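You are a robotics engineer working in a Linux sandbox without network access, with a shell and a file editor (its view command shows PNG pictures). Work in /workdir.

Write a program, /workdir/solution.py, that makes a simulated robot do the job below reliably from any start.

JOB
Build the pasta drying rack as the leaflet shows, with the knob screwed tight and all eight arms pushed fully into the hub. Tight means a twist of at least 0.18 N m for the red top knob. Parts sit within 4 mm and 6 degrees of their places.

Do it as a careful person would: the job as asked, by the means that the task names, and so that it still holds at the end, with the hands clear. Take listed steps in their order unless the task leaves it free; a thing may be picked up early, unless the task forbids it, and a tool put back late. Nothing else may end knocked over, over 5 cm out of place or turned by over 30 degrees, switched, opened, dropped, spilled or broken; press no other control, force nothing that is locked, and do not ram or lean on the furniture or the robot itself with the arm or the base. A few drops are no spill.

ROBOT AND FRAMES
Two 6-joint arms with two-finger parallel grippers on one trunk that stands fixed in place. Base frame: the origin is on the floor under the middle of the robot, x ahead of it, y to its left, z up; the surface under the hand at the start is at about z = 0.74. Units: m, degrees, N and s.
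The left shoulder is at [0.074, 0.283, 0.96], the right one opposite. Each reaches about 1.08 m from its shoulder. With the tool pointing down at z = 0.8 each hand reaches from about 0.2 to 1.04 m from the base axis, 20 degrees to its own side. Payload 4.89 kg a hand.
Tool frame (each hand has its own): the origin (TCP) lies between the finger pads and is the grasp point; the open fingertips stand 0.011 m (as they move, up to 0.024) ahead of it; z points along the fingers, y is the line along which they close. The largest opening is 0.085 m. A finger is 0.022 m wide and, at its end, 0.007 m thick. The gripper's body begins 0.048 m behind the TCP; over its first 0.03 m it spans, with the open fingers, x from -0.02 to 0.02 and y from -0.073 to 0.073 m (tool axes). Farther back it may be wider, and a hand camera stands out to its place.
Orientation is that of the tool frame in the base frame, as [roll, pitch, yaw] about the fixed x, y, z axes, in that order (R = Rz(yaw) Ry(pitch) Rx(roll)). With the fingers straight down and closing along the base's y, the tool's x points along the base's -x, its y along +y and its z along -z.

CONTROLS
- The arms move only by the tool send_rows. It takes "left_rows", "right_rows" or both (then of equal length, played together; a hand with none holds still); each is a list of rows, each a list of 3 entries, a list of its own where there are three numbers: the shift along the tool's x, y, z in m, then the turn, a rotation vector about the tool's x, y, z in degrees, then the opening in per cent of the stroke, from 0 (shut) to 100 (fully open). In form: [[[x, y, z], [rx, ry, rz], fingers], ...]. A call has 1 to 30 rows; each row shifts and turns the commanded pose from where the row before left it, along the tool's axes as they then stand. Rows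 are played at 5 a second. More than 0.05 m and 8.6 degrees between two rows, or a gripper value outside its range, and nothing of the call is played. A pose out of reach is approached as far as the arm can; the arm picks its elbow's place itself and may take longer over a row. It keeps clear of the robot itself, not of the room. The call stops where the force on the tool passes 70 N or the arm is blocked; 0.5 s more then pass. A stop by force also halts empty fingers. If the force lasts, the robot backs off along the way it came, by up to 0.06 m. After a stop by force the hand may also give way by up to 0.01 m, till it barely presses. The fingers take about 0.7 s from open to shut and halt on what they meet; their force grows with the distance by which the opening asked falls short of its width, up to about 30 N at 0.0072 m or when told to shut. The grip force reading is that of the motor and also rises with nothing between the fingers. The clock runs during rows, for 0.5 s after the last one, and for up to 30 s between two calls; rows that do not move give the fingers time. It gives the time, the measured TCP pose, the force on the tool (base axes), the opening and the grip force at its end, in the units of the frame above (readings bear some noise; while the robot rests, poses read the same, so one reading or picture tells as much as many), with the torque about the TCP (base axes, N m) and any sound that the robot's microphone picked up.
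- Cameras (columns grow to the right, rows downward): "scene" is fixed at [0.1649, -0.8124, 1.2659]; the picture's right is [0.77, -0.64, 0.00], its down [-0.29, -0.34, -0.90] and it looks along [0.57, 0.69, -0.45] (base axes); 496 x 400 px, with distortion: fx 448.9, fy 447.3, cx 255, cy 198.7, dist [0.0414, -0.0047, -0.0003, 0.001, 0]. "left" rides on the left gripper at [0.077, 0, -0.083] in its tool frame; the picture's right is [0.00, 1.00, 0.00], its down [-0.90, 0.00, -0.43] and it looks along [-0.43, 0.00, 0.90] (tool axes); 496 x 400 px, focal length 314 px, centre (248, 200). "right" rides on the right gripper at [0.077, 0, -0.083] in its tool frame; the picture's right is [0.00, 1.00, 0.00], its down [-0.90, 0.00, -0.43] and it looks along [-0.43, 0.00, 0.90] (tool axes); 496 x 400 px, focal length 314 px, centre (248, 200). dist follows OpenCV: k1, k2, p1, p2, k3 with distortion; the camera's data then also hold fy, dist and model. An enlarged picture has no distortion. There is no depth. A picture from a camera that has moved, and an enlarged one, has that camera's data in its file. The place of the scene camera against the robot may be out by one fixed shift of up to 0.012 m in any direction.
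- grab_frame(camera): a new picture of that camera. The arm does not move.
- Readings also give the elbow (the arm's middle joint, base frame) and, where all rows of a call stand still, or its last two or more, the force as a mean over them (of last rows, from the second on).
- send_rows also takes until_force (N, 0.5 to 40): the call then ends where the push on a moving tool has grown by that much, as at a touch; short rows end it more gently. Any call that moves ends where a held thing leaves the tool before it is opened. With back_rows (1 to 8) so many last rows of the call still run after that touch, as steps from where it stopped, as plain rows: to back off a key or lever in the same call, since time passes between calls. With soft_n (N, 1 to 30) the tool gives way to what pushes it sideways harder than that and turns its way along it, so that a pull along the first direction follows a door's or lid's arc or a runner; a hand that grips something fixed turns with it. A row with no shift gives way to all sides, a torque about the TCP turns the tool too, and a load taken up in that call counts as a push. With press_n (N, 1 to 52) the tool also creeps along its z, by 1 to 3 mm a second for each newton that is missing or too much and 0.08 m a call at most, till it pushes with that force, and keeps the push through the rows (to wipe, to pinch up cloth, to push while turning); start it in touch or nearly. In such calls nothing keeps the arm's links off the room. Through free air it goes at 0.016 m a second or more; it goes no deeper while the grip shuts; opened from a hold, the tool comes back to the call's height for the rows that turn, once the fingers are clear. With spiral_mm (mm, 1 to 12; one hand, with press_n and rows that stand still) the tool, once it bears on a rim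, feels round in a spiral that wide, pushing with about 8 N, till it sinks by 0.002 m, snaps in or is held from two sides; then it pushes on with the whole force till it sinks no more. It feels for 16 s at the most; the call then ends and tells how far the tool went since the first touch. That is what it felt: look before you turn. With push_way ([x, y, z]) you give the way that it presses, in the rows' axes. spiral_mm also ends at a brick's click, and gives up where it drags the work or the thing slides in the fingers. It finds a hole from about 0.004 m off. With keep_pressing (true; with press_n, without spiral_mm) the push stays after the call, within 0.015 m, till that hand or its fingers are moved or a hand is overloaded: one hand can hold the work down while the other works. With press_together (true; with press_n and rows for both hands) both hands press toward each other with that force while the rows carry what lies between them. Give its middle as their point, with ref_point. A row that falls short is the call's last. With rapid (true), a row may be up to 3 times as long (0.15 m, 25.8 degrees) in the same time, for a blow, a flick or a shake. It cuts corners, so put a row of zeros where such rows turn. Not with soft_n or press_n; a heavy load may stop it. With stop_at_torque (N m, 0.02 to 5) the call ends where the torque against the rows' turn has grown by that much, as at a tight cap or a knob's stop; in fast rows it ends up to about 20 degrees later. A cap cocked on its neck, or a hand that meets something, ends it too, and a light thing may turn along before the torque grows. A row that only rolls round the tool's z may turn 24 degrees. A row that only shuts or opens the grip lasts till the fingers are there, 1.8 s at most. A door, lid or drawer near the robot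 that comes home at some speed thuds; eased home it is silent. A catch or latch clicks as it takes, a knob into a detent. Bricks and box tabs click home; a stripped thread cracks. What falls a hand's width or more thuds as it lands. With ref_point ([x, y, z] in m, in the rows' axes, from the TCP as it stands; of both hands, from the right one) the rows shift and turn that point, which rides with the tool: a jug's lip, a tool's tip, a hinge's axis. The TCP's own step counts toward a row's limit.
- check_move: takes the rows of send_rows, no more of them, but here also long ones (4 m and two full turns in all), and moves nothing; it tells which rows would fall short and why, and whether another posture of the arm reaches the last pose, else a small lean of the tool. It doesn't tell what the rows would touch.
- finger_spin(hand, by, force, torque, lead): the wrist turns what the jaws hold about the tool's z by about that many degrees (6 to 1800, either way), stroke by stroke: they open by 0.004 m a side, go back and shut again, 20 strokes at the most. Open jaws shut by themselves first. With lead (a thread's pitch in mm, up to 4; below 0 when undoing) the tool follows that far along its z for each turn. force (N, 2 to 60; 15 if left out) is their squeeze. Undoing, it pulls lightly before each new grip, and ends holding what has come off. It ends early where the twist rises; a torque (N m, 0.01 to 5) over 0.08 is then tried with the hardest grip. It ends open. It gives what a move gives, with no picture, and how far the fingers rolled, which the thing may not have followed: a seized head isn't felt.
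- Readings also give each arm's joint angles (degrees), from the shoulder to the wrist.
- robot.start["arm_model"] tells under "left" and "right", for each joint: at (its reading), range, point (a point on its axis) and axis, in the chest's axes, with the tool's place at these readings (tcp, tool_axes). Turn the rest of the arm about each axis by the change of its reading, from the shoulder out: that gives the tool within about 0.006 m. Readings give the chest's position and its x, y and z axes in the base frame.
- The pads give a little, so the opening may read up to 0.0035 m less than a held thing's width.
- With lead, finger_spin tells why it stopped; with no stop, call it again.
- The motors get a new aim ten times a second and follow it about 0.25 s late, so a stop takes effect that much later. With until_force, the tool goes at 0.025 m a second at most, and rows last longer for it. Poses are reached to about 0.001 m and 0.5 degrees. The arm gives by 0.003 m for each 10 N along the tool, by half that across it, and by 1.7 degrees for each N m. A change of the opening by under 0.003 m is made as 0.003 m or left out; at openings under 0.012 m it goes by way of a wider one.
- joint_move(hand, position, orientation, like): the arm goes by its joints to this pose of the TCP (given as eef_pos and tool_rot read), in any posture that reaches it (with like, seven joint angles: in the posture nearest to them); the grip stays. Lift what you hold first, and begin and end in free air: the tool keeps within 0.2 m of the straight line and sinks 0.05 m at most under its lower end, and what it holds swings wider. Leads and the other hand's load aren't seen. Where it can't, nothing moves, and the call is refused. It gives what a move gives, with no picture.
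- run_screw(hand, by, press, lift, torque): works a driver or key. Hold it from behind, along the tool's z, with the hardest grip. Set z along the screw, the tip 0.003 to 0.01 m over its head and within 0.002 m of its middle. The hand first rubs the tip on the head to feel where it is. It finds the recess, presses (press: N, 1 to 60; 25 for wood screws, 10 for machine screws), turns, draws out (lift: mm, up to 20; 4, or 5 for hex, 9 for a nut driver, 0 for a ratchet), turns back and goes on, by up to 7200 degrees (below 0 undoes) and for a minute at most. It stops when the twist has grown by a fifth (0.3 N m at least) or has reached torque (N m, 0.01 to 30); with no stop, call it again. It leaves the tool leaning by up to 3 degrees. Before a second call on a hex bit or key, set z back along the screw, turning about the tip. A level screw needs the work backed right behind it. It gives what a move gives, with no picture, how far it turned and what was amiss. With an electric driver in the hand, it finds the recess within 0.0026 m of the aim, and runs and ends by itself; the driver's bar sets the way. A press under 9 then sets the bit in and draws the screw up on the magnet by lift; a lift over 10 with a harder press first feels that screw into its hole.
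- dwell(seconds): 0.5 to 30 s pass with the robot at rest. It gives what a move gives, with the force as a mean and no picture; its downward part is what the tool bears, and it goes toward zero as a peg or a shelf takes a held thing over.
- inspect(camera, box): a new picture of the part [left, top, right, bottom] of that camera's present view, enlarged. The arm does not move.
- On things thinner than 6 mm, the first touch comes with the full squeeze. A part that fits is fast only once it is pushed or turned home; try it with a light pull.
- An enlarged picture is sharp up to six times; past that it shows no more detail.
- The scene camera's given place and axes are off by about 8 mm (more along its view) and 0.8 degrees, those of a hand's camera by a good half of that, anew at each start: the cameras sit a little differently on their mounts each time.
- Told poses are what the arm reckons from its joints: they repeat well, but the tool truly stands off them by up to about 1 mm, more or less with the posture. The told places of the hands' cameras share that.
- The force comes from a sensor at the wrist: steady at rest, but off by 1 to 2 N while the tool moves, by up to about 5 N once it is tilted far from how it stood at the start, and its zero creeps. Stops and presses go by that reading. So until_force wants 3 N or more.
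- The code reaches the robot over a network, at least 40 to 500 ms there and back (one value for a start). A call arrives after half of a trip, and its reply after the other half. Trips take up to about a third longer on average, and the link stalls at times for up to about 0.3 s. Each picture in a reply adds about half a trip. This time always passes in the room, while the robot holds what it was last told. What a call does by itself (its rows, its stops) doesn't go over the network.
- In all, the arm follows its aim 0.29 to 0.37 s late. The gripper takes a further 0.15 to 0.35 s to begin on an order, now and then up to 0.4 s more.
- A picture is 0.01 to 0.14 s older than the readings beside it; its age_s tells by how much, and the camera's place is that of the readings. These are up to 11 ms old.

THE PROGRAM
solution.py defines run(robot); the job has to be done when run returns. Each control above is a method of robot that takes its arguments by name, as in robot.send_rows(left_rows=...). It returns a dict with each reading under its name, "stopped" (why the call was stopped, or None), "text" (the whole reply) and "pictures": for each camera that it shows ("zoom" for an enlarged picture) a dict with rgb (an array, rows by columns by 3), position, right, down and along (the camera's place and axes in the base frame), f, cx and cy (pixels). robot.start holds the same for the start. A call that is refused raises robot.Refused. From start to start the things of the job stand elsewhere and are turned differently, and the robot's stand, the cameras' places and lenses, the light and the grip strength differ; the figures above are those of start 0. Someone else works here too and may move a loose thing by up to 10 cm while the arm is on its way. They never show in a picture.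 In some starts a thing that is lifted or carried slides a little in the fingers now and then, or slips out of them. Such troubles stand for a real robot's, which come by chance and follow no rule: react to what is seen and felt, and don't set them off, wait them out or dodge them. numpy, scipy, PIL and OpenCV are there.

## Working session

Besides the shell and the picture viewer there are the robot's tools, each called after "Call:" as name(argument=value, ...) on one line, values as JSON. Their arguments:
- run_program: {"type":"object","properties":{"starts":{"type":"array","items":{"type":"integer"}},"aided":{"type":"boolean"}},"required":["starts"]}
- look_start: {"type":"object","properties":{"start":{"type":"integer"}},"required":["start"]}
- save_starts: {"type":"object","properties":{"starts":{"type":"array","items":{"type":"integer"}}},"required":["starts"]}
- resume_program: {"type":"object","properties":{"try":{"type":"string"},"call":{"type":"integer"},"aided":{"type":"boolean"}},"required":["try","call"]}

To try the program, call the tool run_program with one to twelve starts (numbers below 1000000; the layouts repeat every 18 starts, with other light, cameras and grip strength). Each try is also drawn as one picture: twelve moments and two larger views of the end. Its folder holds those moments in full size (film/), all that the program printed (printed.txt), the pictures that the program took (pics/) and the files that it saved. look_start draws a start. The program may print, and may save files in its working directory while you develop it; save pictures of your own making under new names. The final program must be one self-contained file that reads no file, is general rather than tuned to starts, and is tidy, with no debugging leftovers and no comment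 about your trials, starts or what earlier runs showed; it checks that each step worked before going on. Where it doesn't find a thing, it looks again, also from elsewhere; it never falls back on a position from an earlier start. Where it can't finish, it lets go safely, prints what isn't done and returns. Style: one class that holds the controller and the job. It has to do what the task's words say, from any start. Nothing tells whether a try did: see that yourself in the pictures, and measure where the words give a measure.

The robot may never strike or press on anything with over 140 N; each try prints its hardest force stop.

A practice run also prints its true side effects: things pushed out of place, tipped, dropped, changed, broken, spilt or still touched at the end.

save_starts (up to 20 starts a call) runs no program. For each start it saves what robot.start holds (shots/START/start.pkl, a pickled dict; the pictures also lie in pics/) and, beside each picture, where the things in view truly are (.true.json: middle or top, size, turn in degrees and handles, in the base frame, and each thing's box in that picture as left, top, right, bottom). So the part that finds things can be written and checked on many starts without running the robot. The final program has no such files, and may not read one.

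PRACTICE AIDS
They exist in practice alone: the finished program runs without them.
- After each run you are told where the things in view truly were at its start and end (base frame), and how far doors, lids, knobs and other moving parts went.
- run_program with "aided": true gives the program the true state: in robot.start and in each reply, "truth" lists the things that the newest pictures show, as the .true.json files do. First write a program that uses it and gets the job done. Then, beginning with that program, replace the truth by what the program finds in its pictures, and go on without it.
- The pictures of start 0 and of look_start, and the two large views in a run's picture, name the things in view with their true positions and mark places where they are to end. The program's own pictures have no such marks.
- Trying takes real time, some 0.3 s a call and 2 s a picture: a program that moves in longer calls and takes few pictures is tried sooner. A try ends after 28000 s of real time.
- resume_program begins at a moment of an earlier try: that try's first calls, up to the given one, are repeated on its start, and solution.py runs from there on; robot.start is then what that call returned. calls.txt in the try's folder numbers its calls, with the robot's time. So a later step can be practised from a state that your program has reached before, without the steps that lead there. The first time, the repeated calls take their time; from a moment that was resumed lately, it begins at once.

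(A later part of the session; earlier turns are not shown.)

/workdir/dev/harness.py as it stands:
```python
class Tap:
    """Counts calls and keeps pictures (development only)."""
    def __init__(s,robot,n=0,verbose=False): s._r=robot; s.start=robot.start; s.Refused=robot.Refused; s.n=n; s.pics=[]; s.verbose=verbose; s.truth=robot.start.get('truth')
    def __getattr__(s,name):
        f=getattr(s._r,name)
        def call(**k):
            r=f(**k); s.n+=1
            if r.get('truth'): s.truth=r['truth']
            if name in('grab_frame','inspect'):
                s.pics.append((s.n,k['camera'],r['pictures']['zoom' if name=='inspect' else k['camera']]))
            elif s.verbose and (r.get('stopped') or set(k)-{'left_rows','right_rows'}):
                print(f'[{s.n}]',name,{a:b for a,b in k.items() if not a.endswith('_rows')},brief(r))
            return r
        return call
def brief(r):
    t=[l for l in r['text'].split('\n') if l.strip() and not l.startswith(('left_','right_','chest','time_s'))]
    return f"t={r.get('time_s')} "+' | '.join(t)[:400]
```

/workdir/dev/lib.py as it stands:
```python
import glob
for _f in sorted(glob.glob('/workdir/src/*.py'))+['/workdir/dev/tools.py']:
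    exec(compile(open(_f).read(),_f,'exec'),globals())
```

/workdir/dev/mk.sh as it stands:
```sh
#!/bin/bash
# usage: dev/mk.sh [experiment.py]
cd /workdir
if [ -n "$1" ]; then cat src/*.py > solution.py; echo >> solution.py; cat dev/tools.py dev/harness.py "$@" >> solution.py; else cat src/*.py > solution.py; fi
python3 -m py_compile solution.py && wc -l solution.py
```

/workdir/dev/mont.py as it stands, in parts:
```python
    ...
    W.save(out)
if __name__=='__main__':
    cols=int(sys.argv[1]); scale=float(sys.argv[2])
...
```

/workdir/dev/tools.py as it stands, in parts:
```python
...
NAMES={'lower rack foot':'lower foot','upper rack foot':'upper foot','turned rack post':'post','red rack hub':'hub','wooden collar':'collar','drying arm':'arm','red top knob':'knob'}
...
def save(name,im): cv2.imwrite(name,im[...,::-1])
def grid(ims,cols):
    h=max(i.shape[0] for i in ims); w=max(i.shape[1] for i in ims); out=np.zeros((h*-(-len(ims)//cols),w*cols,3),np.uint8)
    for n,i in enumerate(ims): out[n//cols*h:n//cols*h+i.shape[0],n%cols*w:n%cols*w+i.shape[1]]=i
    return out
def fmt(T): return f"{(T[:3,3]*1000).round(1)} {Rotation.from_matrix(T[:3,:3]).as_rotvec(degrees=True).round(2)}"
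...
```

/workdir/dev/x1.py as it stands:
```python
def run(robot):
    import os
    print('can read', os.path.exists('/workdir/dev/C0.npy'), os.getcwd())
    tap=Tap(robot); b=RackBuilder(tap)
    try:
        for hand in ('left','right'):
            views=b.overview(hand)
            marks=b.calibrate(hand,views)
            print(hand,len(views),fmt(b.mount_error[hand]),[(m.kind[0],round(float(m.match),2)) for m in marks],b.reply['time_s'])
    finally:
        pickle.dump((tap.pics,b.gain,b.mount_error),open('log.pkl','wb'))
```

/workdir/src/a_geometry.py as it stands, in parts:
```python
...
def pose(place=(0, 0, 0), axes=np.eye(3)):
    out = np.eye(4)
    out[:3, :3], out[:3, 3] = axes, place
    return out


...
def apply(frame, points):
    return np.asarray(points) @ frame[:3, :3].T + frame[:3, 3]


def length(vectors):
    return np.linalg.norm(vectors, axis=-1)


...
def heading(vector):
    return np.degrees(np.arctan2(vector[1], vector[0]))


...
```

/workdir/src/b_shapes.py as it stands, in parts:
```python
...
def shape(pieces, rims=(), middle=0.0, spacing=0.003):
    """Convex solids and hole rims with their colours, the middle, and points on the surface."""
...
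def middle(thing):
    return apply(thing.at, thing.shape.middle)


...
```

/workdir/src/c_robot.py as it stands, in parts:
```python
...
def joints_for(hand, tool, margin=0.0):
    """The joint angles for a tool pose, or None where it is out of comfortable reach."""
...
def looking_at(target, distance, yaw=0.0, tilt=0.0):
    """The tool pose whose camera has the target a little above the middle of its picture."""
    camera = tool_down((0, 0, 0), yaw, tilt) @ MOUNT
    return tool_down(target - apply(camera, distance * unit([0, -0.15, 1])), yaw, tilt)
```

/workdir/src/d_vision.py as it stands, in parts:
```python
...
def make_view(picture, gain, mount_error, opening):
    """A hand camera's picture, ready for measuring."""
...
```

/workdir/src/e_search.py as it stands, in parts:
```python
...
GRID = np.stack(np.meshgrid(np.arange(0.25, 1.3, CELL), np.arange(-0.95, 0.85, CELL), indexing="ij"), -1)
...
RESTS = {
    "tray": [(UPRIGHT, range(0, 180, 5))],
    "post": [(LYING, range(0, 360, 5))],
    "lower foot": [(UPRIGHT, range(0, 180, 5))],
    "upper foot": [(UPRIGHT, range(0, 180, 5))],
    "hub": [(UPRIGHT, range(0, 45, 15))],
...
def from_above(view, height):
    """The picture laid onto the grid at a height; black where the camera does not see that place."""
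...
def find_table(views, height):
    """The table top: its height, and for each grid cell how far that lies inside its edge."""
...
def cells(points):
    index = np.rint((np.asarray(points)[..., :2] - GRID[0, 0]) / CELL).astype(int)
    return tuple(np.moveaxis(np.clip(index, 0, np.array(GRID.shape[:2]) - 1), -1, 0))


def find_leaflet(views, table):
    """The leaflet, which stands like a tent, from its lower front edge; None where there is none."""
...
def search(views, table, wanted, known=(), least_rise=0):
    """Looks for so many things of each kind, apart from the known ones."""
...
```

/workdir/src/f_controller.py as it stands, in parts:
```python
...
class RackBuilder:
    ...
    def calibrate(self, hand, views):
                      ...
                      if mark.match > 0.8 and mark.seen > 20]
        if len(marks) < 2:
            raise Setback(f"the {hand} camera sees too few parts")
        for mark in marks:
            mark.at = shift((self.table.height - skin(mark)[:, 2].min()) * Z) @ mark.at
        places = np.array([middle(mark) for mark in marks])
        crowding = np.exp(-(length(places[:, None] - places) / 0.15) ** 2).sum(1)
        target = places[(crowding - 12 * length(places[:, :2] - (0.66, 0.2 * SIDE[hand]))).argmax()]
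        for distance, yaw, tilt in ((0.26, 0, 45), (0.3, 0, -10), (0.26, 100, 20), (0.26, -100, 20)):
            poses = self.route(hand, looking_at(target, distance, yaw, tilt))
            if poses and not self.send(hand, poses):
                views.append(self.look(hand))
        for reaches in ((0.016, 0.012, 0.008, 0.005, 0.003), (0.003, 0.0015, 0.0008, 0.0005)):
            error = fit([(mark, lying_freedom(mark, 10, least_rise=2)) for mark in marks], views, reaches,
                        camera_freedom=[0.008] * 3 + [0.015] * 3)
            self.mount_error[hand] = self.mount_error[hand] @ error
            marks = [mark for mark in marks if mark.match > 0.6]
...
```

Call:
run_program(starts=[0])

```text
start 0: the program ran to its end; ended at 47 s after 22 calls; force stops 0; side effects: none; picture: runs/008_start0/film.png
truly, at the start (base frame, m): lower rack foot middle [0.763, -0.024, 0.754], turned -92.0 degrees; upper rack foot middle [0.748, -0.51, 0.754], turned 85.0 degrees; turned rack post middle [0.908, -0.195, 0.757], turned 162.0 degrees; red rack hub middle [0.579, -0.216, 0.754], turned -94.0 degrees; wooden collar middle [0.687, -0.308, 0.746], turned 136.0 degrees; drying arm middle [0.725, 0.362, 0.761], turned 180.0 degrees; drying arm middle [0.772, 0.43, 0.746], turned -23.0 degrees; drying arm middle [0.578, 0.08, 0.746], turned -52.0 degrees; drying arm middle [0.891, 0.017, 0.746], turned -143.0 degrees; drying arm middle [0.725, 0.234, 0.761], turned 180.0 degrees; drying arm middle [0.666, -0.076, 0.746], turned -127.0 degrees; drying arm middle [0.661, 0.33, 0.757], turned -179.0 degrees; drying arm middle [0.725, 0.138, 0.761], turned 180.0 degrees; red top knob middle [0.752, -0.212, 0.755], turned 79.0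 degrees
truly, at the end (base frame, m): lower rack foot middle [0.763, -0.024, 0.754], turned -92.0 degrees; upper rack foot middle [0.748, -0.51, 0.754], turned 85.0 degrees; turned rack post middle [0.908, -0.195, 0.757], turned 162.0 degrees; red rack hub middle [0.579, -0.216, 0.754], turned -94.0 degrees; wooden collar middle [0.687, -0.308, 0.746], turned 136.0 degrees; drying arm middle [0.725, 0.362, 0.761], turned 180.0 degrees; drying arm middle [0.772, 0.43, 0.746], turned -23.0 degrees; drying arm middle [0.578, 0.08, 0.746], turned -52.0 degrees; drying arm middle [0.891, 0.017, 0.746], turned -143.0 degrees; drying arm middle [0.725, 0.234, 0.761], turned 180.0 degrees; drying arm middle [0.666, -0.076, 0.746], turned -127.0 degrees; drying arm middle [0.661, 0.33, 0.757], turned -179.0 degrees; drying arm middle [0.725, 0.138, 0.761], turned 180.0 degrees; red top knob middle [0.752, -0.212, 0.755], turned 79.0 degrees; leaflet middle [1.099, 0.002, 0.873], turned -94.0 degrees
can read True /workdir/runs/008_start0
left 5 [-1.4 -0.1 -1.5] [-0.1   0.2  -0.03] [('a', 1.0), ('a', 1.0), ('a', 0.94), ('a', 0.99), ('a', 0.99), ('a', 0.97), ('l', 0.98), ('h', 0.94), ('k', 1.0), ('a', 1.0), ('a', 0.92)] 23.1
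right 5 [ 1.4 -3.2 11.3] [-0.07 -0.56  0.12] [('l', 0.8), ('k', 0.99), ('p', 0.96), ('l', 0.96), ('a', 0.96), ('a', 0.99), ('a', 0.9)] 47.0
```

```bash
cd /workdir && cat > /tmp/a.py <<'E'
import sys,time; sys.path.insert(0,'/workdir/dev')
from lib import *
for h,t in (('left',(0.7,0.25,0.75)),('right',(0.75,-0.21,0.75)),('right',(0.6,-0.3,0.75))):
  for v in ((0.26, 0, 45), (0.3, 0, -10), (0.26, 100, 20), (0.26, -100, 20),(0.26, 100, 40), (0.26, -100, 40)):
    T=looking_at(np.array(t),*v); q=joints_for(h,T,-30); print(h,v,T[:3,3].round(2),None if q is None else q.round())
pics,gain,me=pickle.load(open('runs/008_start0/log.pkl','rb'))
print([(n,h) for n,h,p in pics])
for n,h,p in pics: print(h,fmt(make_view(p,gain[h],pose(),0.085).tool))
E
python3 /tmp/a.py
```

```text
left (0.26, 0, 45) [0.82 0.25 0.87] None
left (0.3, 0, -10) [0.65 0.25 0.95] [  4.  17. 103. 130.  91.   4.]
left (0.26, 100, 20) [0.69 0.31 0.91] [-10.  24.  99. 123.  70.  90.]
left (0.26, -100, 20) [0.69 0.19 0.91] [ 15.  32.  85. 116. 110. -84.]
left (0.26, 100, 40) [0.68 0.36 0.88] [-21.  27. 104. 122.  51.  75.]
left (0.26, -100, 40) [0.68 0.14 0.88] [ 25.  42.  78. 107. 128. -70.]
right (0.26, 0, 45) [ 0.87 -0.21  0.87] None
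right (0.3, 0, -10) [ 0.7  -0.21  0.95] [  7.  24.  92. 127.  91.   7.]
right (0.26, 100, 20) [ 0.74 -0.15  0.91] [ 17.  40.  71. 109. 110. -82.]
right (0.26, -100, 20) [ 0.74 -0.27  0.91] [ -5.  31.  89. 122.  70.  95.]
right (0.26, 100, 40) [ 0.73 -0.1   0.88] [ 26.  50.  62.  99. 128. -69.]
right (0.26, -100, 40) [ 0.73 -0.32  0.88] [-16.  33.  97. 124.  50.  82.]
right (0.26, 0, 45) [ 0.72 -0.3   0.87] [-1. 60. 39. 54. 91. -1.]
right (0.3, 0, -10) [ 0.55 -0.3   0.95] [ -2.   3. 120. 133.  90.  -2.]
right (0.26, 100, 20) [ 0.59 -0.24  0.91] [ 13.  19. 106. 124. 110. -87.]
right (0.26, -100, 20) [ 0.59 -0.36  0.91] [-17.  12. 116. 125.  70.  82.]
right (0.26, 100, 40) [ 0.58 -0.19  0.88] [ 25.  29. 100. 117. 128. -71.]
right (0.26, -100, 40) [ 0.58 -0.41  0.88] [-31.  17. 118. 118.  53.  64.]
[(3, 'left'), (5, 'left'), (7, 'left'), (9, 'left'), (11, 'left'), (14, 'right'), (16, 'right'), (18, 'right'), (20, 'right'), (22, 'right')]
left [ 669.7  380.7 1140. ] [  -0.08 -165.13    0.07]
left [ 669.7   90.2 1139.9] [  -0.18 -165.17    0.25]
left [679.3 230.3 947.8] [  0.14 170.04  -0.  ]
left [714.3 287.8 903.8] [ 126.89 -106.58   22.73]
left [714.5 172.4 903.3] [-126.77 -106.56  -22.3 ]
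right [ 670.3 -479.7 1138.3] [  -0.25 -164.95    0.22]
right [ 670.7 -189.1 1139.1] [  -0.13 -164.9    -0.02]
right [ 709.9 -200.9  954.2] [  0.11 170.1    0.07]
right [ 745.8 -142.9  910.4] [ 126.81 -106.34   22.41]
right [ 745.  -258.6  909.8] [-127.2  -106.43  -22.45]
```

```bash
cd /workdir && sed -i 's/((0.26, 0, 45), (0.3, 0, -10), (0.26, 100, 20), (0.26, -100, 20))/((0.26, 100, 40), (0.32, 0, -15), (0.2, 0, 15), (0.26, -100, 40))/' src/f_controller.py && sed -i '/can read/d' dev/x1.py && dev/mk.sh dev/x1.py
```

```text
921 solution.py
```

Call:
run_program(starts=[0,19,21,22,23,25,27,29,31,17])

```text
start 0: the program ran to its end; ended at 48 s after 25 calls; force stops 0; side effects: none; picture: runs/009_start0/film.png
truly, at the start (base frame, m): lower rack foot middle [0.763, -0.024, 0.754], turned -92.0 degrees; upper rack foot middle [0.748, -0.51, 0.754], turned 85.0 degrees; turned rack post middle [0.908, -0.195, 0.757], turned 162.0 degrees; red rack hub middle [0.579, -0.216, 0.754], turned -94.0 degrees; wooden collar middle [0.687, -0.308, 0.746], turned 136.0 degrees; drying arm middle [0.725, 0.362, 0.761], turned 180.0 degrees; drying arm middle [0.772, 0.43, 0.746], turned -23.0 degrees; drying arm middle [0.578, 0.08, 0.746], turned -52.0 degrees; drying arm middle [0.891, 0.017, 0.746], turned -143.0 degrees; drying arm middle [0.725, 0.234, 0.761], turned 180.0 degrees; drying arm middle [0.666, -0.076, 0.746], turned -127.0 degrees; drying arm middle [0.661, 0.33, 0.757], turned -179.0 degrees; drying arm middle [0.725, 0.138, 0.761], turned 180.0 degrees; red top knob middle [0.752, -0.212, 0.755], turned 79.0 degrees
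truly, at the end (base frame, m): lower rack foot middle [0.763, -0.024, 0.754], turned -92.0 degrees; upper rack foot middle [0.748, -0.51, 0.754], turned 85.0 degrees; turned rack post middle [0.908, -0.195, 0.757], turned 162.0 degrees; red rack hub middle [0.579, -0.216, 0.754], turned -94.0 degrees; wooden collar middle [0.687, -0.308, 0.746], turned 136.0 degrees; drying arm middle [0.725, 0.362, 0.761], turned 180.0 degrees; drying arm middle [0.772, 0.43, 0.746], turned -23.0 degrees; drying arm middle [0.578, 0.08, 0.746], turned -52.0 degrees; drying arm middle [0.891, 0.017, 0.746], turned -143.0 degrees; drying arm middle [0.725, 0.234, 0.761], turned 180.0 degrees; drying arm middle [0.666, -0.076, 0.746], turned -127.0 degrees; drying arm middle [0.661, 0.33, 0.757], turned -179.0 degrees; drying arm middle [0.725, 0.138, 0.761], turned 180.0 degrees; red top knob middle [0.752, -0.212, 0.755], turned 79.0 degrees
left 5 [-1.4 -0.1 -1.3] [-0.08  0.21  0.07] [('a', 1.0), ('a', 0.98), ('a', 0.86), ('a', 0.99), ('a', 0.92), ('a', 0.95), ('l', 0.98), ('h', 0.92), ('k', 1.0), ('a', 1.0), ('a', 0.91)] 22.8
right 6 [ 0.9 -3.3 10.6] [-0.11 -0.53  0.12] [('l', 0.81), ('k', 0.98), ('p', 0.95), ('l', 0.89), ('a', 1.0), ('a', 0.98), ('a', 0.87)] 48.3

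start 19: the program ran to its end; ended at 52 s after 26 calls; force stops 0; side effects: none; picture: runs/009_start19/film.png
truly, at the start (base frame, m): lower rack foot middle [0.617, -0.078, 0.754], turned -11.0 degrees; upper rack foot middle [0.54, -0.429, 0.754], turned -6.0 degrees; turned rack post middle [0.873, -0.436, 0.757], turned -14.0 degrees; red rack hub middle [0.687, -0.37, 0.754], turned -134.0 degrees; wooden collar middle [0.707, -0.444, 0.746], turned 179.0 degrees; drying arm middle [0.695, 0.444, 0.746], turned -179.0 degrees; drying arm middle [0.675, 0.33, 0.761], turned 180.0 degrees; drying arm middle [0.751, 0.107, 0.746], turned 16.0 degrees; drying arm middle [0.811, 0.009, 0.746], turned -161.0 degrees; drying arm middle [0.632, 0.41, 0.746], turned -178.0 degrees; drying arm middle [0.52, 0.067, 0.746], turned -101.0 degrees; drying arm middle [0.675, 0.17, 0.761], turned 180.0 degrees; drying arm middle [0.785, -0.127, 0.746], turned 109.0 degrees; red top knob middle [0.665, -0.158, 0.755], turned -59.0 degrees
truly, at the end (base frame, m): lower rack foot middle [0.617, -0.078, 0.754], turned -11.0 degrees; upper rack foot middle [0.54, -0.429, 0.754], turned -6.0 degrees; turned rack post middle [0.873, -0.436, 0.757], turned -14.0 degrees; red rack hub middle [0.687, -0.37, 0.754], turned -134.0 degrees; wooden collar middle [0.707, -0.444, 0.746], turned 179.0 degrees; drying arm middle [0.695, 0.444, 0.746], turned -179.0 degrees; drying arm middle [0.675, 0.33, 0.761], turned 180.0 degrees; drying arm middle [0.751, 0.107, 0.746], turned 16.0 degrees; drying arm middle [0.811, 0.009, 0.746], turned -161.0 degrees; drying arm middle [0.632, 0.41, 0.746], turned -178.0 degrees; drying arm middle [0.52, 0.067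, 0.746], turned -101.0 degrees; drying arm middle [0.675, 0.17, 0.761], turned 180.0 degrees; drying arm middle [0.785, -0.127, 0.746], turned 109.0 degrees; red top knob middle [0.665, -0.158, 0.755], turned -59.0 degrees
left 6 [ 4.   1.1 -2.2] [ 0.02  0.62 -0.3 ] [('a', 0.99), ('a', 0.99), ('a', 0.83), ('a', 0.97), ('a', 0.91), ('a', 1.0), ('l', 0.88), ('a', 0.99)] 23.9
right 6 [ 2.9 -0.4 -0.7] [0.66 0.08 0.11] [('p', 0.96), ('l', 0.84), ('k', 0.98), ('l', 0.97), ('a', 0.99)] 52.0

start 21: the program ran to its end; ended at 49 s after 26 calls; force stops 0; side effects: none; picture: runs/009_start21/film.png
truly, at the start (base frame, m): lower rack foot middle [0.619, 0.044, 0.754], turned 70.0 degrees; upper rack foot middle [0.722, -0.158, 0.754], turned 78.0 degrees; turned rack post middle [0.881, -0.138, 0.757], turned 55.0 degrees; red rack hub middle [0.823, -0.378, 0.754], turned -12.0 degrees; wooden collar middle [0.855, -0.049, 0.746], turned -28.0 degrees; drying arm middle [0.725, 0.462, 0.761], turned 180.0 degrees; drying arm middle [0.781, 0.101, 0.746], turned -149.0 degrees; drying arm middle [0.835, 0.345, 0.746], turned 97.0 degrees; drying arm middle [0.784, 0.2, 0.746], turned 170.0 degrees; drying arm middle [0.725, 0.334, 0.761], turned 180.0 degrees; drying arm middle [0.673, 0.53, 0.746], turned -8.0 degrees; drying arm middle [0.725, 0.27, 0.761], turned 180.0 degrees; drying arm middle [0.627, 0.388, 0.746], turned -89.0 degrees; red top knob middle [0.586, -0.406, 0.755], turned 170.0 degrees
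truly, at the end (base frame, m): lower rack foot middle [0.619, 0.044, 0.754], turned 70.0 degrees; upper rack foot middle [0.722, -0.158, 0.754], turned 78.0 degrees; turned rack post middle [0.881, -0.138, 0.757], turned 55.0 degrees; red rack hub middle [0.823, -0.378, 0.754], turned -12.0 degrees; wooden collar middle [0.855, -0.049, 0.746], turned -28.0 degrees; drying arm middle [0.725, 0.462, 0.761], turned 180.0 degrees; drying arm middle [0.781, 0.101, 0.746], turned -149.0 degrees; drying arm middle [0.835, 0.345, 0.746], turned 97.0 degrees; drying arm middle [0.784, 0.2, 0.746], turned 170.0 degrees; drying arm middle [0.725, 0.334, 0.761], turned 180.0 degrees; drying arm middle [0.673, 0.53, 0.746], turned -8.0 degrees; drying arm middle [0.725, 0.27, 0.761], turned 180.0 degrees; drying arm middle [0.627, 0.388, 0.746], turned -89.0 degrees; red top knob middle [0.586, -0.406, 0.755], turned 170.0 degrees
left 6 [-6.2  1.  -3.2] [-0.11  0.13 -0.18] [('a', 0.99), ('a', 1.0), ('a', 1.0), ('a', 0.99), ('a', 0.91), ('a', 0.9), ('a', 0.88), ('l', 0.96), ('a', 0.97)] 23.6
right 6 [ 2.8 -1.8 -0.4] [-0.35 -0.37  0.11] [('p', 0.95), ('h', 0.95), ('k', 1.0), ('l', 0.97), ('l', 0.78), ('a', 0.98)] 48.6

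start 22: the program ran to its end; ended at 54 s after 26 calls; force stops 0; side effects: none; picture: runs/009_start22/film.png
truly, at the start (base frame, m): lower rack foot middle [0.804, -0.04, 0.754], turned -156.0 degrees; upper rack foot middle [0.716, -0.256, 0.754], turned 98.0 degrees; turned rack post middle [0.932, -0.026, 0.757], turned 2.0 degrees; red rack hub middle [0.68, -0.42, 0.754], turned -122.0 degrees; wooden collar middle [0.97, -0.365, 0.746], turned -86.0 degrees; drying arm middle [0.716, 0.403, 0.746], turned 138.0 degrees; drying arm middle [0.57, 0.115, 0.746], turned 80.0 degrees; drying arm middle [0.828, 0.1, 0.746], turned -179.0 degrees; drying arm middle [0.78, 0.216, 0.746], turned -80.0 degrees; drying arm middle [0.574, 0.024, 0.746], turned -178.0 degrees; drying arm middle [0.692, 0.119, 0.751], turned -98.0 degrees; drying arm middle [0.559, -0.148, 0.746], turned 47.0 degrees; drying arm middle [0.608, -0.052, 0.746], turned 4.0 degrees; red top knob middle [0.659, -0.558, 0.755], turned -21.0 degrees
truly, at the end (base frame, m): lower rack foot middle [0.804, -0.04, 0.754], turned -156.0 degrees; upper rack foot middle [0.716, -0.256, 0.754], turned 98.0 degrees; turned rack post middle [0.932, -0.026, 0.757], turned 2.0 degrees; red rack hub middle [0.68, -0.42, 0.754], turned -122.0 degrees; wooden collar middle [0.97, -0.365, 0.746], turned -86.0 degrees; drying arm middle [0.57, 0.115, 0.746], turned 80.0 degrees; drying arm middle [0.828, 0.1, 0.746], turned -179.0 degrees; drying arm middle [0.78, 0.216, 0.746], turned -80.0 degrees; drying arm middle [0.574, 0.024, 0.746], turned -178.0 degrees; drying arm middle [0.692, 0.119, 0.751], turned -98.0 degrees; drying arm middle [0.559, -0.148, 0.746],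 turned 47.0 degrees; drying arm middle [0.608, -0.052, 0.746], turned 4.0 degrees; red top knob middle [0.659, -0.558, 0.755], turned -21.0 degrees
left 6 [-0.2 -3.9  1. ] [-0.45  0.5  -0.5 ] [('a', 1.0), ('a', 1.0), ('a', 0.97), ('a', 1.0), ('a', 0.98), ('a', 0.99), ('l', 0.98), ('a', 0.99), ('a', 1.0)] 26.4
right 6 [  0.7   1.  -10.1] [-0.38 -0.05 -0.21] [('h', 0.87), ('k', 0.98), ('a', 1.0), ('l', 0.79), ('a', 1.0)] 53.5

start 23: the program ran to its end; ended at 62 s after 25 calls; force stops 0; side effects: none; picture: runs/009_start23/film.png
truly, at the start (base frame, m): lower rack foot middle [0.75, -0.147, 0.754], turned -92.0 degrees; upper rack foot middle [0.925, -0.496, 0.754], turned -10.0 degrees; turned rack post middle [0.611, -0.351, 0.757], turned 155.0 degrees; red rack hub middle [0.81, -0.48, 0.754], turned 43.0 degrees; wooden collar middle [0.854, -0.123, 0.746], turned -31.0 degrees; drying arm middle [0.612, 0.317, 0.746], turned 91.0 degrees; drying arm middle [0.716, 0.396, 0.746], turned 178.0 degrees; drying arm middle [0.725, 0.298, 0.761], turned 180.0 degrees; drying arm middle [0.725, 0.266, 0.761], turned 180.0 degrees; drying arm middle [0.645, -0.063, 0.746], turned 49.0 degrees; drying arm middle [0.849, 0.155, 0.746], turned 72.0 degrees; drying arm middle [0.615, 0.17, 0.746], turned 55.0 degrees; drying arm middle [0.842, -0.11, 0.757], turned -52.0 degrees; red top knob middle [0.887, -0.296, 0.755], turned -169.0 degrees
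truly, at the end (base frame, m): lower rack foot middle [0.75, -0.147, 0.754], turned -92.0 degrees; upper rack foot middle [0.925, -0.496, 0.754], turned -10.0 degrees; turned rack post middle [0.611, -0.351, 0.757], turned 155.0 degrees; red rack hub middle [0.81, -0.48, 0.754], turned 43.0 degrees; wooden collar middle [0.854, -0.123, 0.746], turned -31.0 degrees; drying arm middle [0.612, 0.317, 0.746], turned 91.0 degrees; drying arm middle [0.716, 0.396, 0.746], turned 178.0 degrees; drying arm middle [0.725, 0.298, 0.761], turned 180.0 degrees; drying arm middle [0.725, 0.266, 0.761], turned 180.0 degrees; drying arm middle [0.645, -0.063, 0.746], turned 49.0 degrees; drying arm middle [0.849, 0.155, 0.746], turned 72.0 degrees; drying arm middle [0.615, 0.17, 0.746], turned 55.0 degrees; drying arm middle [0.842, -0.11, 0.757], turned -52.0 degrees; red top knob middle [0.887, -0.296, 0.755], turned -169.0 degrees; leaflet middle [1.017, -0.039, 0.873], turned -85.0 degrees
left 5 [-3.1  1.2 -6. ] [ 0.14 -0.36 -0.26] [('a', 0.98), ('a', 0.99), ('a', 0.9), ('a', 0.81), ('a', 0.88), ('l', 0.87), ('k', 0.95), ('a', 1.0), ('a', 0.99)] 27.5
right 6 [1.7 1.7 6.5] [ 0.38 -0.01  0.22] [('p', 0.96), ('h', 0.96), ('l', 0.96), ('k', 0.94), ('a', 0.93), ('a', 0.98), ('a', 0.81)] 61.3

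start 25: the program ran to its end; ended at 47 s after 21 calls; force stops 0; side effects: none; picture: runs/009_start25/film.png
truly, at the start (base frame, m): lower rack foot middle [0.872, 0.036, 0.754], turned -74.0 degrees; upper rack foot middle [0.82, -0.163, 0.754], turned -34.0 degrees; turned rack post middle [0.777, -0.051, 0.766], turned -164.0 degrees; red rack hub middle [0.678, -0.473, 0.754], turned 87.0 degrees; wooden collar middle [0.658, -0.04, 0.746], turned 82.0 degrees; drying arm middle [0.678, 0.453, 0.746], turned -167.0 degrees; drying arm middle [0.599, 0.344, 0.746], turned -35.0 degrees; drying arm middle [0.725, 0.298, 0.761], turned 180.0 degrees; drying arm middle [0.725, 0.266, 0.761], turned 180.0 degrees; drying arm middle [0.604, 0.098, 0.746], turned -113.0 degrees; drying arm middle [0.774, -0.016, 0.746], turned 87.0 degrees; drying arm middle [0.725, 0.17, 0.761], turned 180.0 degrees; drying arm middle [0.867, 0.171, 0.746], turned 134.0 degrees; red top knob middle [0.704, -0.399, 0.755], turned 20.0 degrees
truly, at the end (base frame, m): lower rack foot middle [0.872, 0.036, 0.754], turned -74.0 degrees; upper rack foot middle [0.82, -0.163, 0.754], turned -34.0 degrees; turned rack post middle [0.777, -0.051, 0.766], turned -164.0 degrees; red rack hub middle [0.678, -0.473, 0.754], turned 87.0 degrees; wooden collar middle [0.658, -0.04, 0.746], turned 82.0 degrees; drying arm middle [0.678, 0.453, 0.746], turned -167.0 degrees; drying arm middle [0.599, 0.344, 0.746], turned -35.0 degrees; drying arm middle [0.725, 0.298, 0.761], turned 180.0 degrees; drying arm middle [0.725, 0.266, 0.761], turned 180.0 degrees; drying arm middle [0.604, 0.098, 0.746], turned -113.0 degrees; drying arm middle [0.774, -0.016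, 0.746], turned 87.0 degrees; drying arm middle [0.725, 0.17, 0.761], turned 180.0 degrees; drying arm middle [0.867, 0.171, 0.746], turned 134.0 degrees; red top knob middle [0.704, -0.399, 0.755], turned 20.0 degrees; leaflet middle [1.088, -0.122, 0.873], turned -91.0 degrees
left 5 [ 1.3 -3.9  4.9] [-0.02 -0.06  0.15] [('a', 0.99), ('a', 0.97), ('a', 0.94), ('a', 0.85), ('l', 0.9), ('a', 0.98), ('a', 0.85), ('a', 0.94), ('a', 0.95)] 25.1
right 4 [2.6 0.3 1.2] [ 0.32 -0.43 -0.65] [('l', 0.77), ('h', 0.92), ('k', 1.0), ('p', 0.89), ('a', 1.0), ('a', 0.99)] 46.6

start 27: the program ran to its end; ended at 57 s after 25 calls; force stops 0; side effects: none; picture: runs/009_start27/film.png
truly, at the start (base frame, m): lower rack foot middle [0.897, -0.186, 0.754], turned -104.0 degrees; upper rack foot middle [0.645, -0.172, 0.754], turned 30.0 degrees; turned rack post middle [0.573, -0.504, 0.756], turned 23.0 degrees; red rack hub middle [0.773, -0.316, 0.754], turned -174.0 degrees; wooden collar middle [0.584, -0.435, 0.746], turned -14.0 degrees; drying arm middle [0.646, 0.425, 0.746], turned -64.0 degrees; drying arm middle [0.773, 0.397, 0.75], turned 35.0 degrees; drying arm middle [0.725, 0.298, 0.761], turned 180.0 degrees; drying arm middle [0.725, 0.266, 0.761], turned 180.0 degrees; drying arm middle [0.808, 0.019, 0.746], turned -117.0 degrees; drying arm middle [0.854, 0.149, 0.746], turned -9.0 degrees; drying arm middle [0.729, 0.086, 0.75], turned -104.0 degrees; drying arm middle [0.596, 0.145, 0.746], turned -71.0 degrees; red top knob middle [0.687, -0.472, 0.755], turned -22.0 degrees
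truly, at the end (base frame, m): lower rack foot middle [0.897, -0.186, 0.754], turned -104.0 degrees; upper rack foot middle [0.645, -0.172, 0.754], turned 30.0 degrees; turned rack post middle [0.573, -0.504, 0.756], turned 23.0 degrees; red rack hub middle [0.773, -0.316, 0.754], turned -174.0 degrees; wooden collar middle [0.584, -0.435, 0.746], turned -14.0 degrees; drying arm middle [0.646, 0.425, 0.746], turned -64.0 degrees; drying arm middle [0.773, 0.397, 0.75], turned 35.0 degrees; drying arm middle [0.725, 0.298, 0.761], turned 180.0 degrees; drying arm middle [0.725, 0.266, 0.761], turned 180.0 degrees; drying arm middle [0.808, 0.019, 0.746], turned -117.0 degrees; drying arm middle [0.854, 0.149, 0.746], turned -9.0 degrees; drying arm middle [0.729, 0.086, 0.75], turned -104.0 degrees; drying arm middle [0.596, 0.145, 0.746], turned -71.0 degrees; red top knob middle [0.687, -0.472, 0.755], turned -22.0 degrees
left 5 [1.5 5.5 0.7] [ 0.08 -0.08  0.04] [('a', 0.99), ('a', 0.95), ('a', 0.88), ('a', 0.91), ('a', 0.89), ('a', 0.88), ('l', 1.0), ('a', 0.99), ('a', 0.98), ('a', 0.88), ('a', 0.89)] 26.6
right 6 [5.4 1.2 4.8] [-0.11 -0.13  0.11] [('p', 0.96), ('h', 0.86), ('k', 0.88), ('l', 0.8), ('l', 0.99), ('a', 0.97), ('a', 0.97)] 56.3

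start 29: the program ran to its end; ended at 52 s after 25 calls; force stops 0; side effects: none; picture: runs/009_start29/film.png
truly, at the start (base frame, m): lower rack foot middle [0.688, -0.081, 0.754], turned 81.0 degrees; upper rack foot middle [0.819, -0.31, 0.754], turned -93.0 degrees; turned rack post middle [0.735, -0.447, 0.757], turned -165.0 degrees; red rack hub middle [0.62, -0.324, 0.754], turned 135.0 degrees; wooden collar middle [0.817, -0.135, 0.746], turned 160.0 degrees; drying arm middle [0.695, 0.404, 0.746], turned 54.0 degrees; drying arm middle [0.62, 0.295, 0.746], turned 88.0 degrees; drying arm middle [0.725, 0.298, 0.761], turned -180.0 degrees; drying arm middle [0.826, -0.007, 0.746], turned 65.0 degrees; drying arm middle [0.725, 0.234, 0.761], turned -180.0 degrees; drying arm middle [0.725, 0.202, 0.761], turned -180.0 degrees; drying arm middle [0.814, -0.136, 0.757], turned 147.0 degrees; drying arm middle [0.854, 0.183, 0.746], turned -116.0 degrees; red top knob middle [0.796, -0.217, 0.755], turned -114.0 degrees
truly, at the end (base frame, m): lower rack foot middle [0.688, -0.081, 0.754], turned 81.0 degrees; upper rack foot middle [0.819, -0.31, 0.754], turned -93.0 degrees; turned rack post middle [0.735, -0.447, 0.757], turned -165.0 degrees; red rack hub middle [0.62, -0.324, 0.754], turned 135.0 degrees; wooden collar middle [0.817, -0.135, 0.746], turned 160.0 degrees; drying arm middle [0.695, 0.404, 0.746], turned 54.0 degrees; drying arm middle [0.62, 0.295, 0.746], turned 88.0 degrees; drying arm middle [0.725, 0.298, 0.761], turned -180.0 degrees; drying arm middle [0.826, -0.007, 0.746], turned 65.0 degrees; drying arm middle [0.725, 0.234, 0.761], turned -180.0 degrees; drying arm middle [0.725, 0.202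, 0.761], turned -180.0 degrees; drying arm middle [0.814, -0.136, 0.757], turned 147.0 degrees; drying arm middle [0.854, 0.183, 0.746], turned -116.0 degrees; red top knob middle [0.796, -0.217, 0.755], turned -114.0 degrees; leaflet middle [1.04, -0.018, 0.873], turned -83.0 degrees
left 5 [-0.4  6.4  1.1] [ 0.22  0.26 -0.11] [('a', 0.89), ('a', 0.98), ('a', 0.96), ('a', 0.99), ('a', 0.99), ('a', 0.97), ('l', 0.92), ('k', 1.0), ('a', 0.99), ('a', 0.98), ('a', 0.97), ('a', 0.96)] 23.2
right 6 [ 2.1  2.9 11.2] [-0.14 -0.32 -0.02] [('p', 0.98), ('k', 0.99), ('l', 0.99), ('a', 0.85)] 51.8

start 31: the program ran to its end; ended at 50 s after 26 calls; force stops 0; side effects: none; picture: runs/009_start31/film.png
truly, at the start (base frame, m): lower rack foot middle [0.758, 0.107, 0.754], turned 93.0 degrees; upper rack foot middle [0.685, -0.437, 0.754], turned 106.0 degrees; turned rack post middle [0.674, -0.1, 0.757], turned -73.0 degrees; red rack hub middle [0.658, -0.233, 0.754], turned -36.0 degrees; wooden collar middle [0.885, -0.151, 0.746], turned 2.0 degrees; drying arm middle [0.659, 0.526, 0.746], turned 12.0 degrees; drying arm middle [0.725, 0.43, 0.761], turned 180.0 degrees; drying arm middle [0.824, 0.369, 0.746], turned 84.0 degrees; drying arm middle [0.574, 0.232, 0.746], turned -79.0 degrees; drying arm middle [0.82, 0.127, 0.746], turned 85.0 degrees; drying arm middle [0.725, 0.302, 0.761], turned 180.0 degrees; drying arm middle [0.725, 0.27, 0.761], turned 180.0 degrees; drying arm middle [0.695, -0.037, 0.746], turned -2.0 degrees; red top knob middle [0.748, -0.231, 0.755], turned 158.0 degrees
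truly, at the end (base frame, m): lower rack foot middle [0.758, 0.107, 0.754], turned 93.0 degrees; upper rack foot middle [0.685, -0.437, 0.754], turned 106.0 degrees; turned rack post middle [0.674, -0.1, 0.757], turned -73.0 degrees; red rack hub middle [0.658, -0.233, 0.754], turned -36.0 degrees; wooden collar middle [0.885, -0.151, 0.746], turned 2.0 degrees; drying arm middle [0.725, 0.43, 0.761], turned 180.0 degrees; drying arm middle [0.824, 0.369, 0.746], turned 84.0 degrees; drying arm middle [0.574, 0.232, 0.746], turned -79.0 degrees; drying arm middle [0.82, 0.127, 0.746], turned 85.0 degrees; drying arm middle [0.725, 0.302, 0.761], turned 180.0 degrees; drying arm middle [0.725, 0.27, 0.761], turned 180.0 degrees; red top knob middle [0.748, -0.231, 0.755], turned 158.0 degrees
left 6 [-1.7 -4.7 -5.7] [-0.    0.25 -0.07] [('l', 0.89), ('a', 1.0), ('a', 1.0), ('a', 1.0), ('a', 0.89), ('a', 0.93), ('a', 0.88), ('p', 0.99), ('a', 0.99), ('a', 1.0)] 23.8
right 6 [-2.6 -3.1 -4.8] [ 0.38 -0.07  0.35] [('l', 0.82), ('h', 0.83), ('k', 0.96), ('p', 0.98), ('a', 0.99)] 50.1

start 17: the program ran to its end; ended at 50 s after 25 calls; force stops 0; side effects: none; picture: runs/009_start17/film.png
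truly, at the start (base frame, m): lower rack foot middle [0.724, -0.065, 0.754], turned 137.0 degrees; upper rack foot middle [0.542, -0.492, 0.754], turned 151.0 degrees; turned rack post middle [0.716, -0.449, 0.757], turned 45.0 degrees; red rack hub middle [0.496, -0.18, 0.754], turned -152.0 degrees; wooden collar middle [0.484, -0.102, 0.746], turned 43.0 degrees; drying arm middle [0.721, 0.254, 0.746], turned -95.0 degrees; drying arm middle [0.566, 0.453, 0.746], turned -113.0 degrees; drying arm middle [0.625, 0.298, 0.761], turned 180.0 degrees; drying arm middle [0.625, 0.266, 0.761], turned 180.0 degrees; drying arm middle [0.49, 0.039, 0.746], turned 111.0 degrees; drying arm middle [0.625, 0.202, 0.761], turned 180.0 degrees; drying arm middle [0.625, 0.17, 0.761], turned 180.0 degrees; drying arm middle [0.579, -0.024, 0.746], turned -78.0 degrees; red top knob middle [0.681, -0.224, 0.755], turned 112.0 degrees
truly, at the end (base frame, m): lower rack foot middle [0.724, -0.065, 0.754], turned 137.0 degrees; upper rack foot middle [0.542, -0.492, 0.754], turned 151.0 degrees; turned rack post middle [0.716, -0.449, 0.757], turned 45.0 degrees; red rack hub middle [0.496, -0.18, 0.754], turned -152.0 degrees; wooden collar middle [0.484, -0.102, 0.746], turned 43.0 degrees; drying arm middle [0.721, 0.254, 0.746], turned -95.0 degrees; drying arm middle [0.566, 0.453, 0.746], turned -113.0 degrees; drying arm middle [0.625, 0.298, 0.761], turned 180.0 degrees; drying arm middle [0.625, 0.266, 0.761], turned 180.0 degrees; drying arm middle [0.49, 0.039, 0.746], turned 111.0 degrees; drying arm middle [0.625, 0.202, 0.761], turned 180.0 degrees; drying arm middle [0.625, 0.17, 0.761], turned 180.0 degrees; drying arm middle [0.579, -0.024, 0.746],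 turned -78.0 degrees; red top knob middle [0.681, -0.224, 0.755], turned 112.0 degrees
left 5 [0.6 0.9 2.6] [-0.02  0.09  0.43] [('a', 0.97), ('a', 0.95), ('a', 0.78), ('a', 0.86), ('a', 0.82), ('a', 0.86), ('a', 0.96), ('l', 0.86), ('h', 0.97), ('k', 0.97), ('a', 1.0), ('a', 0.86), ('a', 0.79), ('a', 0.86), ('a', 0.82)] 23.9
right 6 [0.9 4.5 1.7] [ 0.1  -0.16 -0.15] [('p', 0.93), ('l', 0.88), ('h', 0.96), ('k', 0.97), ('a', 0.89), ('l', 0.99), ('a', 0.95), ('a', 1.0), ('a', 0.83), ('a', 0.81)] 50.1
```

```bash
cd /workdir && cat > dev/t_search.py <<'E'
import sys,time,glob; sys.path.insert(0,'/workdir/dev')
from lib import *
def truths(s):
    d=sorted(glob.glob(f'/workdir/runs/00[67]_start{s%18}'))[0]; T={}
    for l in pickle.load(open(d+'/log.pkl','rb')):
        for q in l[4]:
            if not any(k[0]==q['name'] and length(np.subtract(k[1],q['centre']))<0.004 for k in T): T[q['name'],tuple(q['centre'])]=q
    return list(T.values())
def load(s):
    pics,gain,me=pickle.load(open(f'/workdir/runs/009_start{s}/log.pkl','rb'))
    A={h:[make_view(p,gain[h],me[h],0.085) for n,hh,p in pics if hh==h] for h in gain}
    return A
if __name__=='__main__':
  ims=[]
  for s in map(int,sys.argv[1:]):
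    A=load(s); V=A['left'][:2]+A['right'][:2]; t=time.time()
    table=find_table(V,0.74); leaf=find_leaflet(V,table)
    F=search(V,table,dict.fromkeys(RESTS,1)|{'arm':8},[leaf])
    out=[]; E=[]
    for q in truths(s):
        k=NAMES.get(q['name'])
        if not k:
            c=apply(leaf.at,[0.0965,0,0]); out.append(f"leaf {((c-q['centre'])[:2]*1000).round()} {heading(leaf.at[:3,0]):.0f}/{q['yaw']}"); continue
        c=[(length(middle(f)[:2]-q['centre'][:2]),f) for f in F if f.kind.split()[-1]==k.split()[-1]]
        e,f=min(c,key=lambda a:a[0]) if c else (9,None)
        if e>0.010: out.append(f'MISS {k} {q["centre"]}')
        elif f.kind!=k: out.append('swap')
        elif k!='post': E.append(middle(f)-q['centre'])
    print(s,f'{time.time()-t:.1f}s',len(F),(abs(np.array(E)).max(0)*1000).round(1),out,' '.join(f'{f.kind[0]}{f.match:.2f}/{f.score:.1f}' for f in F if f.match<0.8 or f.score<0.3))
    im=np.zeros(GRID.shape[:2]+(3,),np.float32); best=np.full(GRID.shape[:2],9.)
    for v in V:
        o=from_above(v,0.75); c=abs(GRID[...,1]-v.at[1,3])+9*(~o.any(2)); m=c<best; im[m]=o[m]; best[m]=c[m]
    im=im.clip(0,255).astype(np.uint8); im[abs(table.inside)<0.004]=(255,0,255)
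    for f in F+[leaf]:
        for so in f.shape.solids:
            h=cv2.convexHull(np.array(cells(apply(f.at,so.corners)))[::-1].T.astype(np.int32).copy()); cv2.polylines(im,[h],True,(0,255,255) if f.kind!='upper foot' else (0,0,255),1)
    im=im[::-1,::-1][50:310,30:-20].copy(); cv2.putText(im,str(s),(5,25),0,0.9,(255,255,0),2); ims.append(im)
  save('m.png',grid(ims,3))
E
python3 dev/t_search.py 0 19 21 22 23 25 27 29 31 17
```

```text
0 7.9s 16 [1.1 1.1 1. ] [] t0.70/0.6 b0.61/0.6
19 7.0s 16 [2.4 2.3 5. ] ['swap', 'swap'] t0.58/0.6 u0.66/0.9 h0.74/0.9
21 7.7s 15 [1.8 1.  1.5] [] t0.55/0.5Traceback (most recent call last):
  File "/workdir/dev/t_search.py", line 18, in <module>
    F=search(V,table,dict.fromkeys(RESTS,1)|{'arm':8},[leaf])
  File "/workdir/src/e_search.py", line 136, in search
    if thing.kind == "leaflet":
       ^^^^^^^^^^
AttributeError: 'NoneType' object has no attribute 'kind'
```

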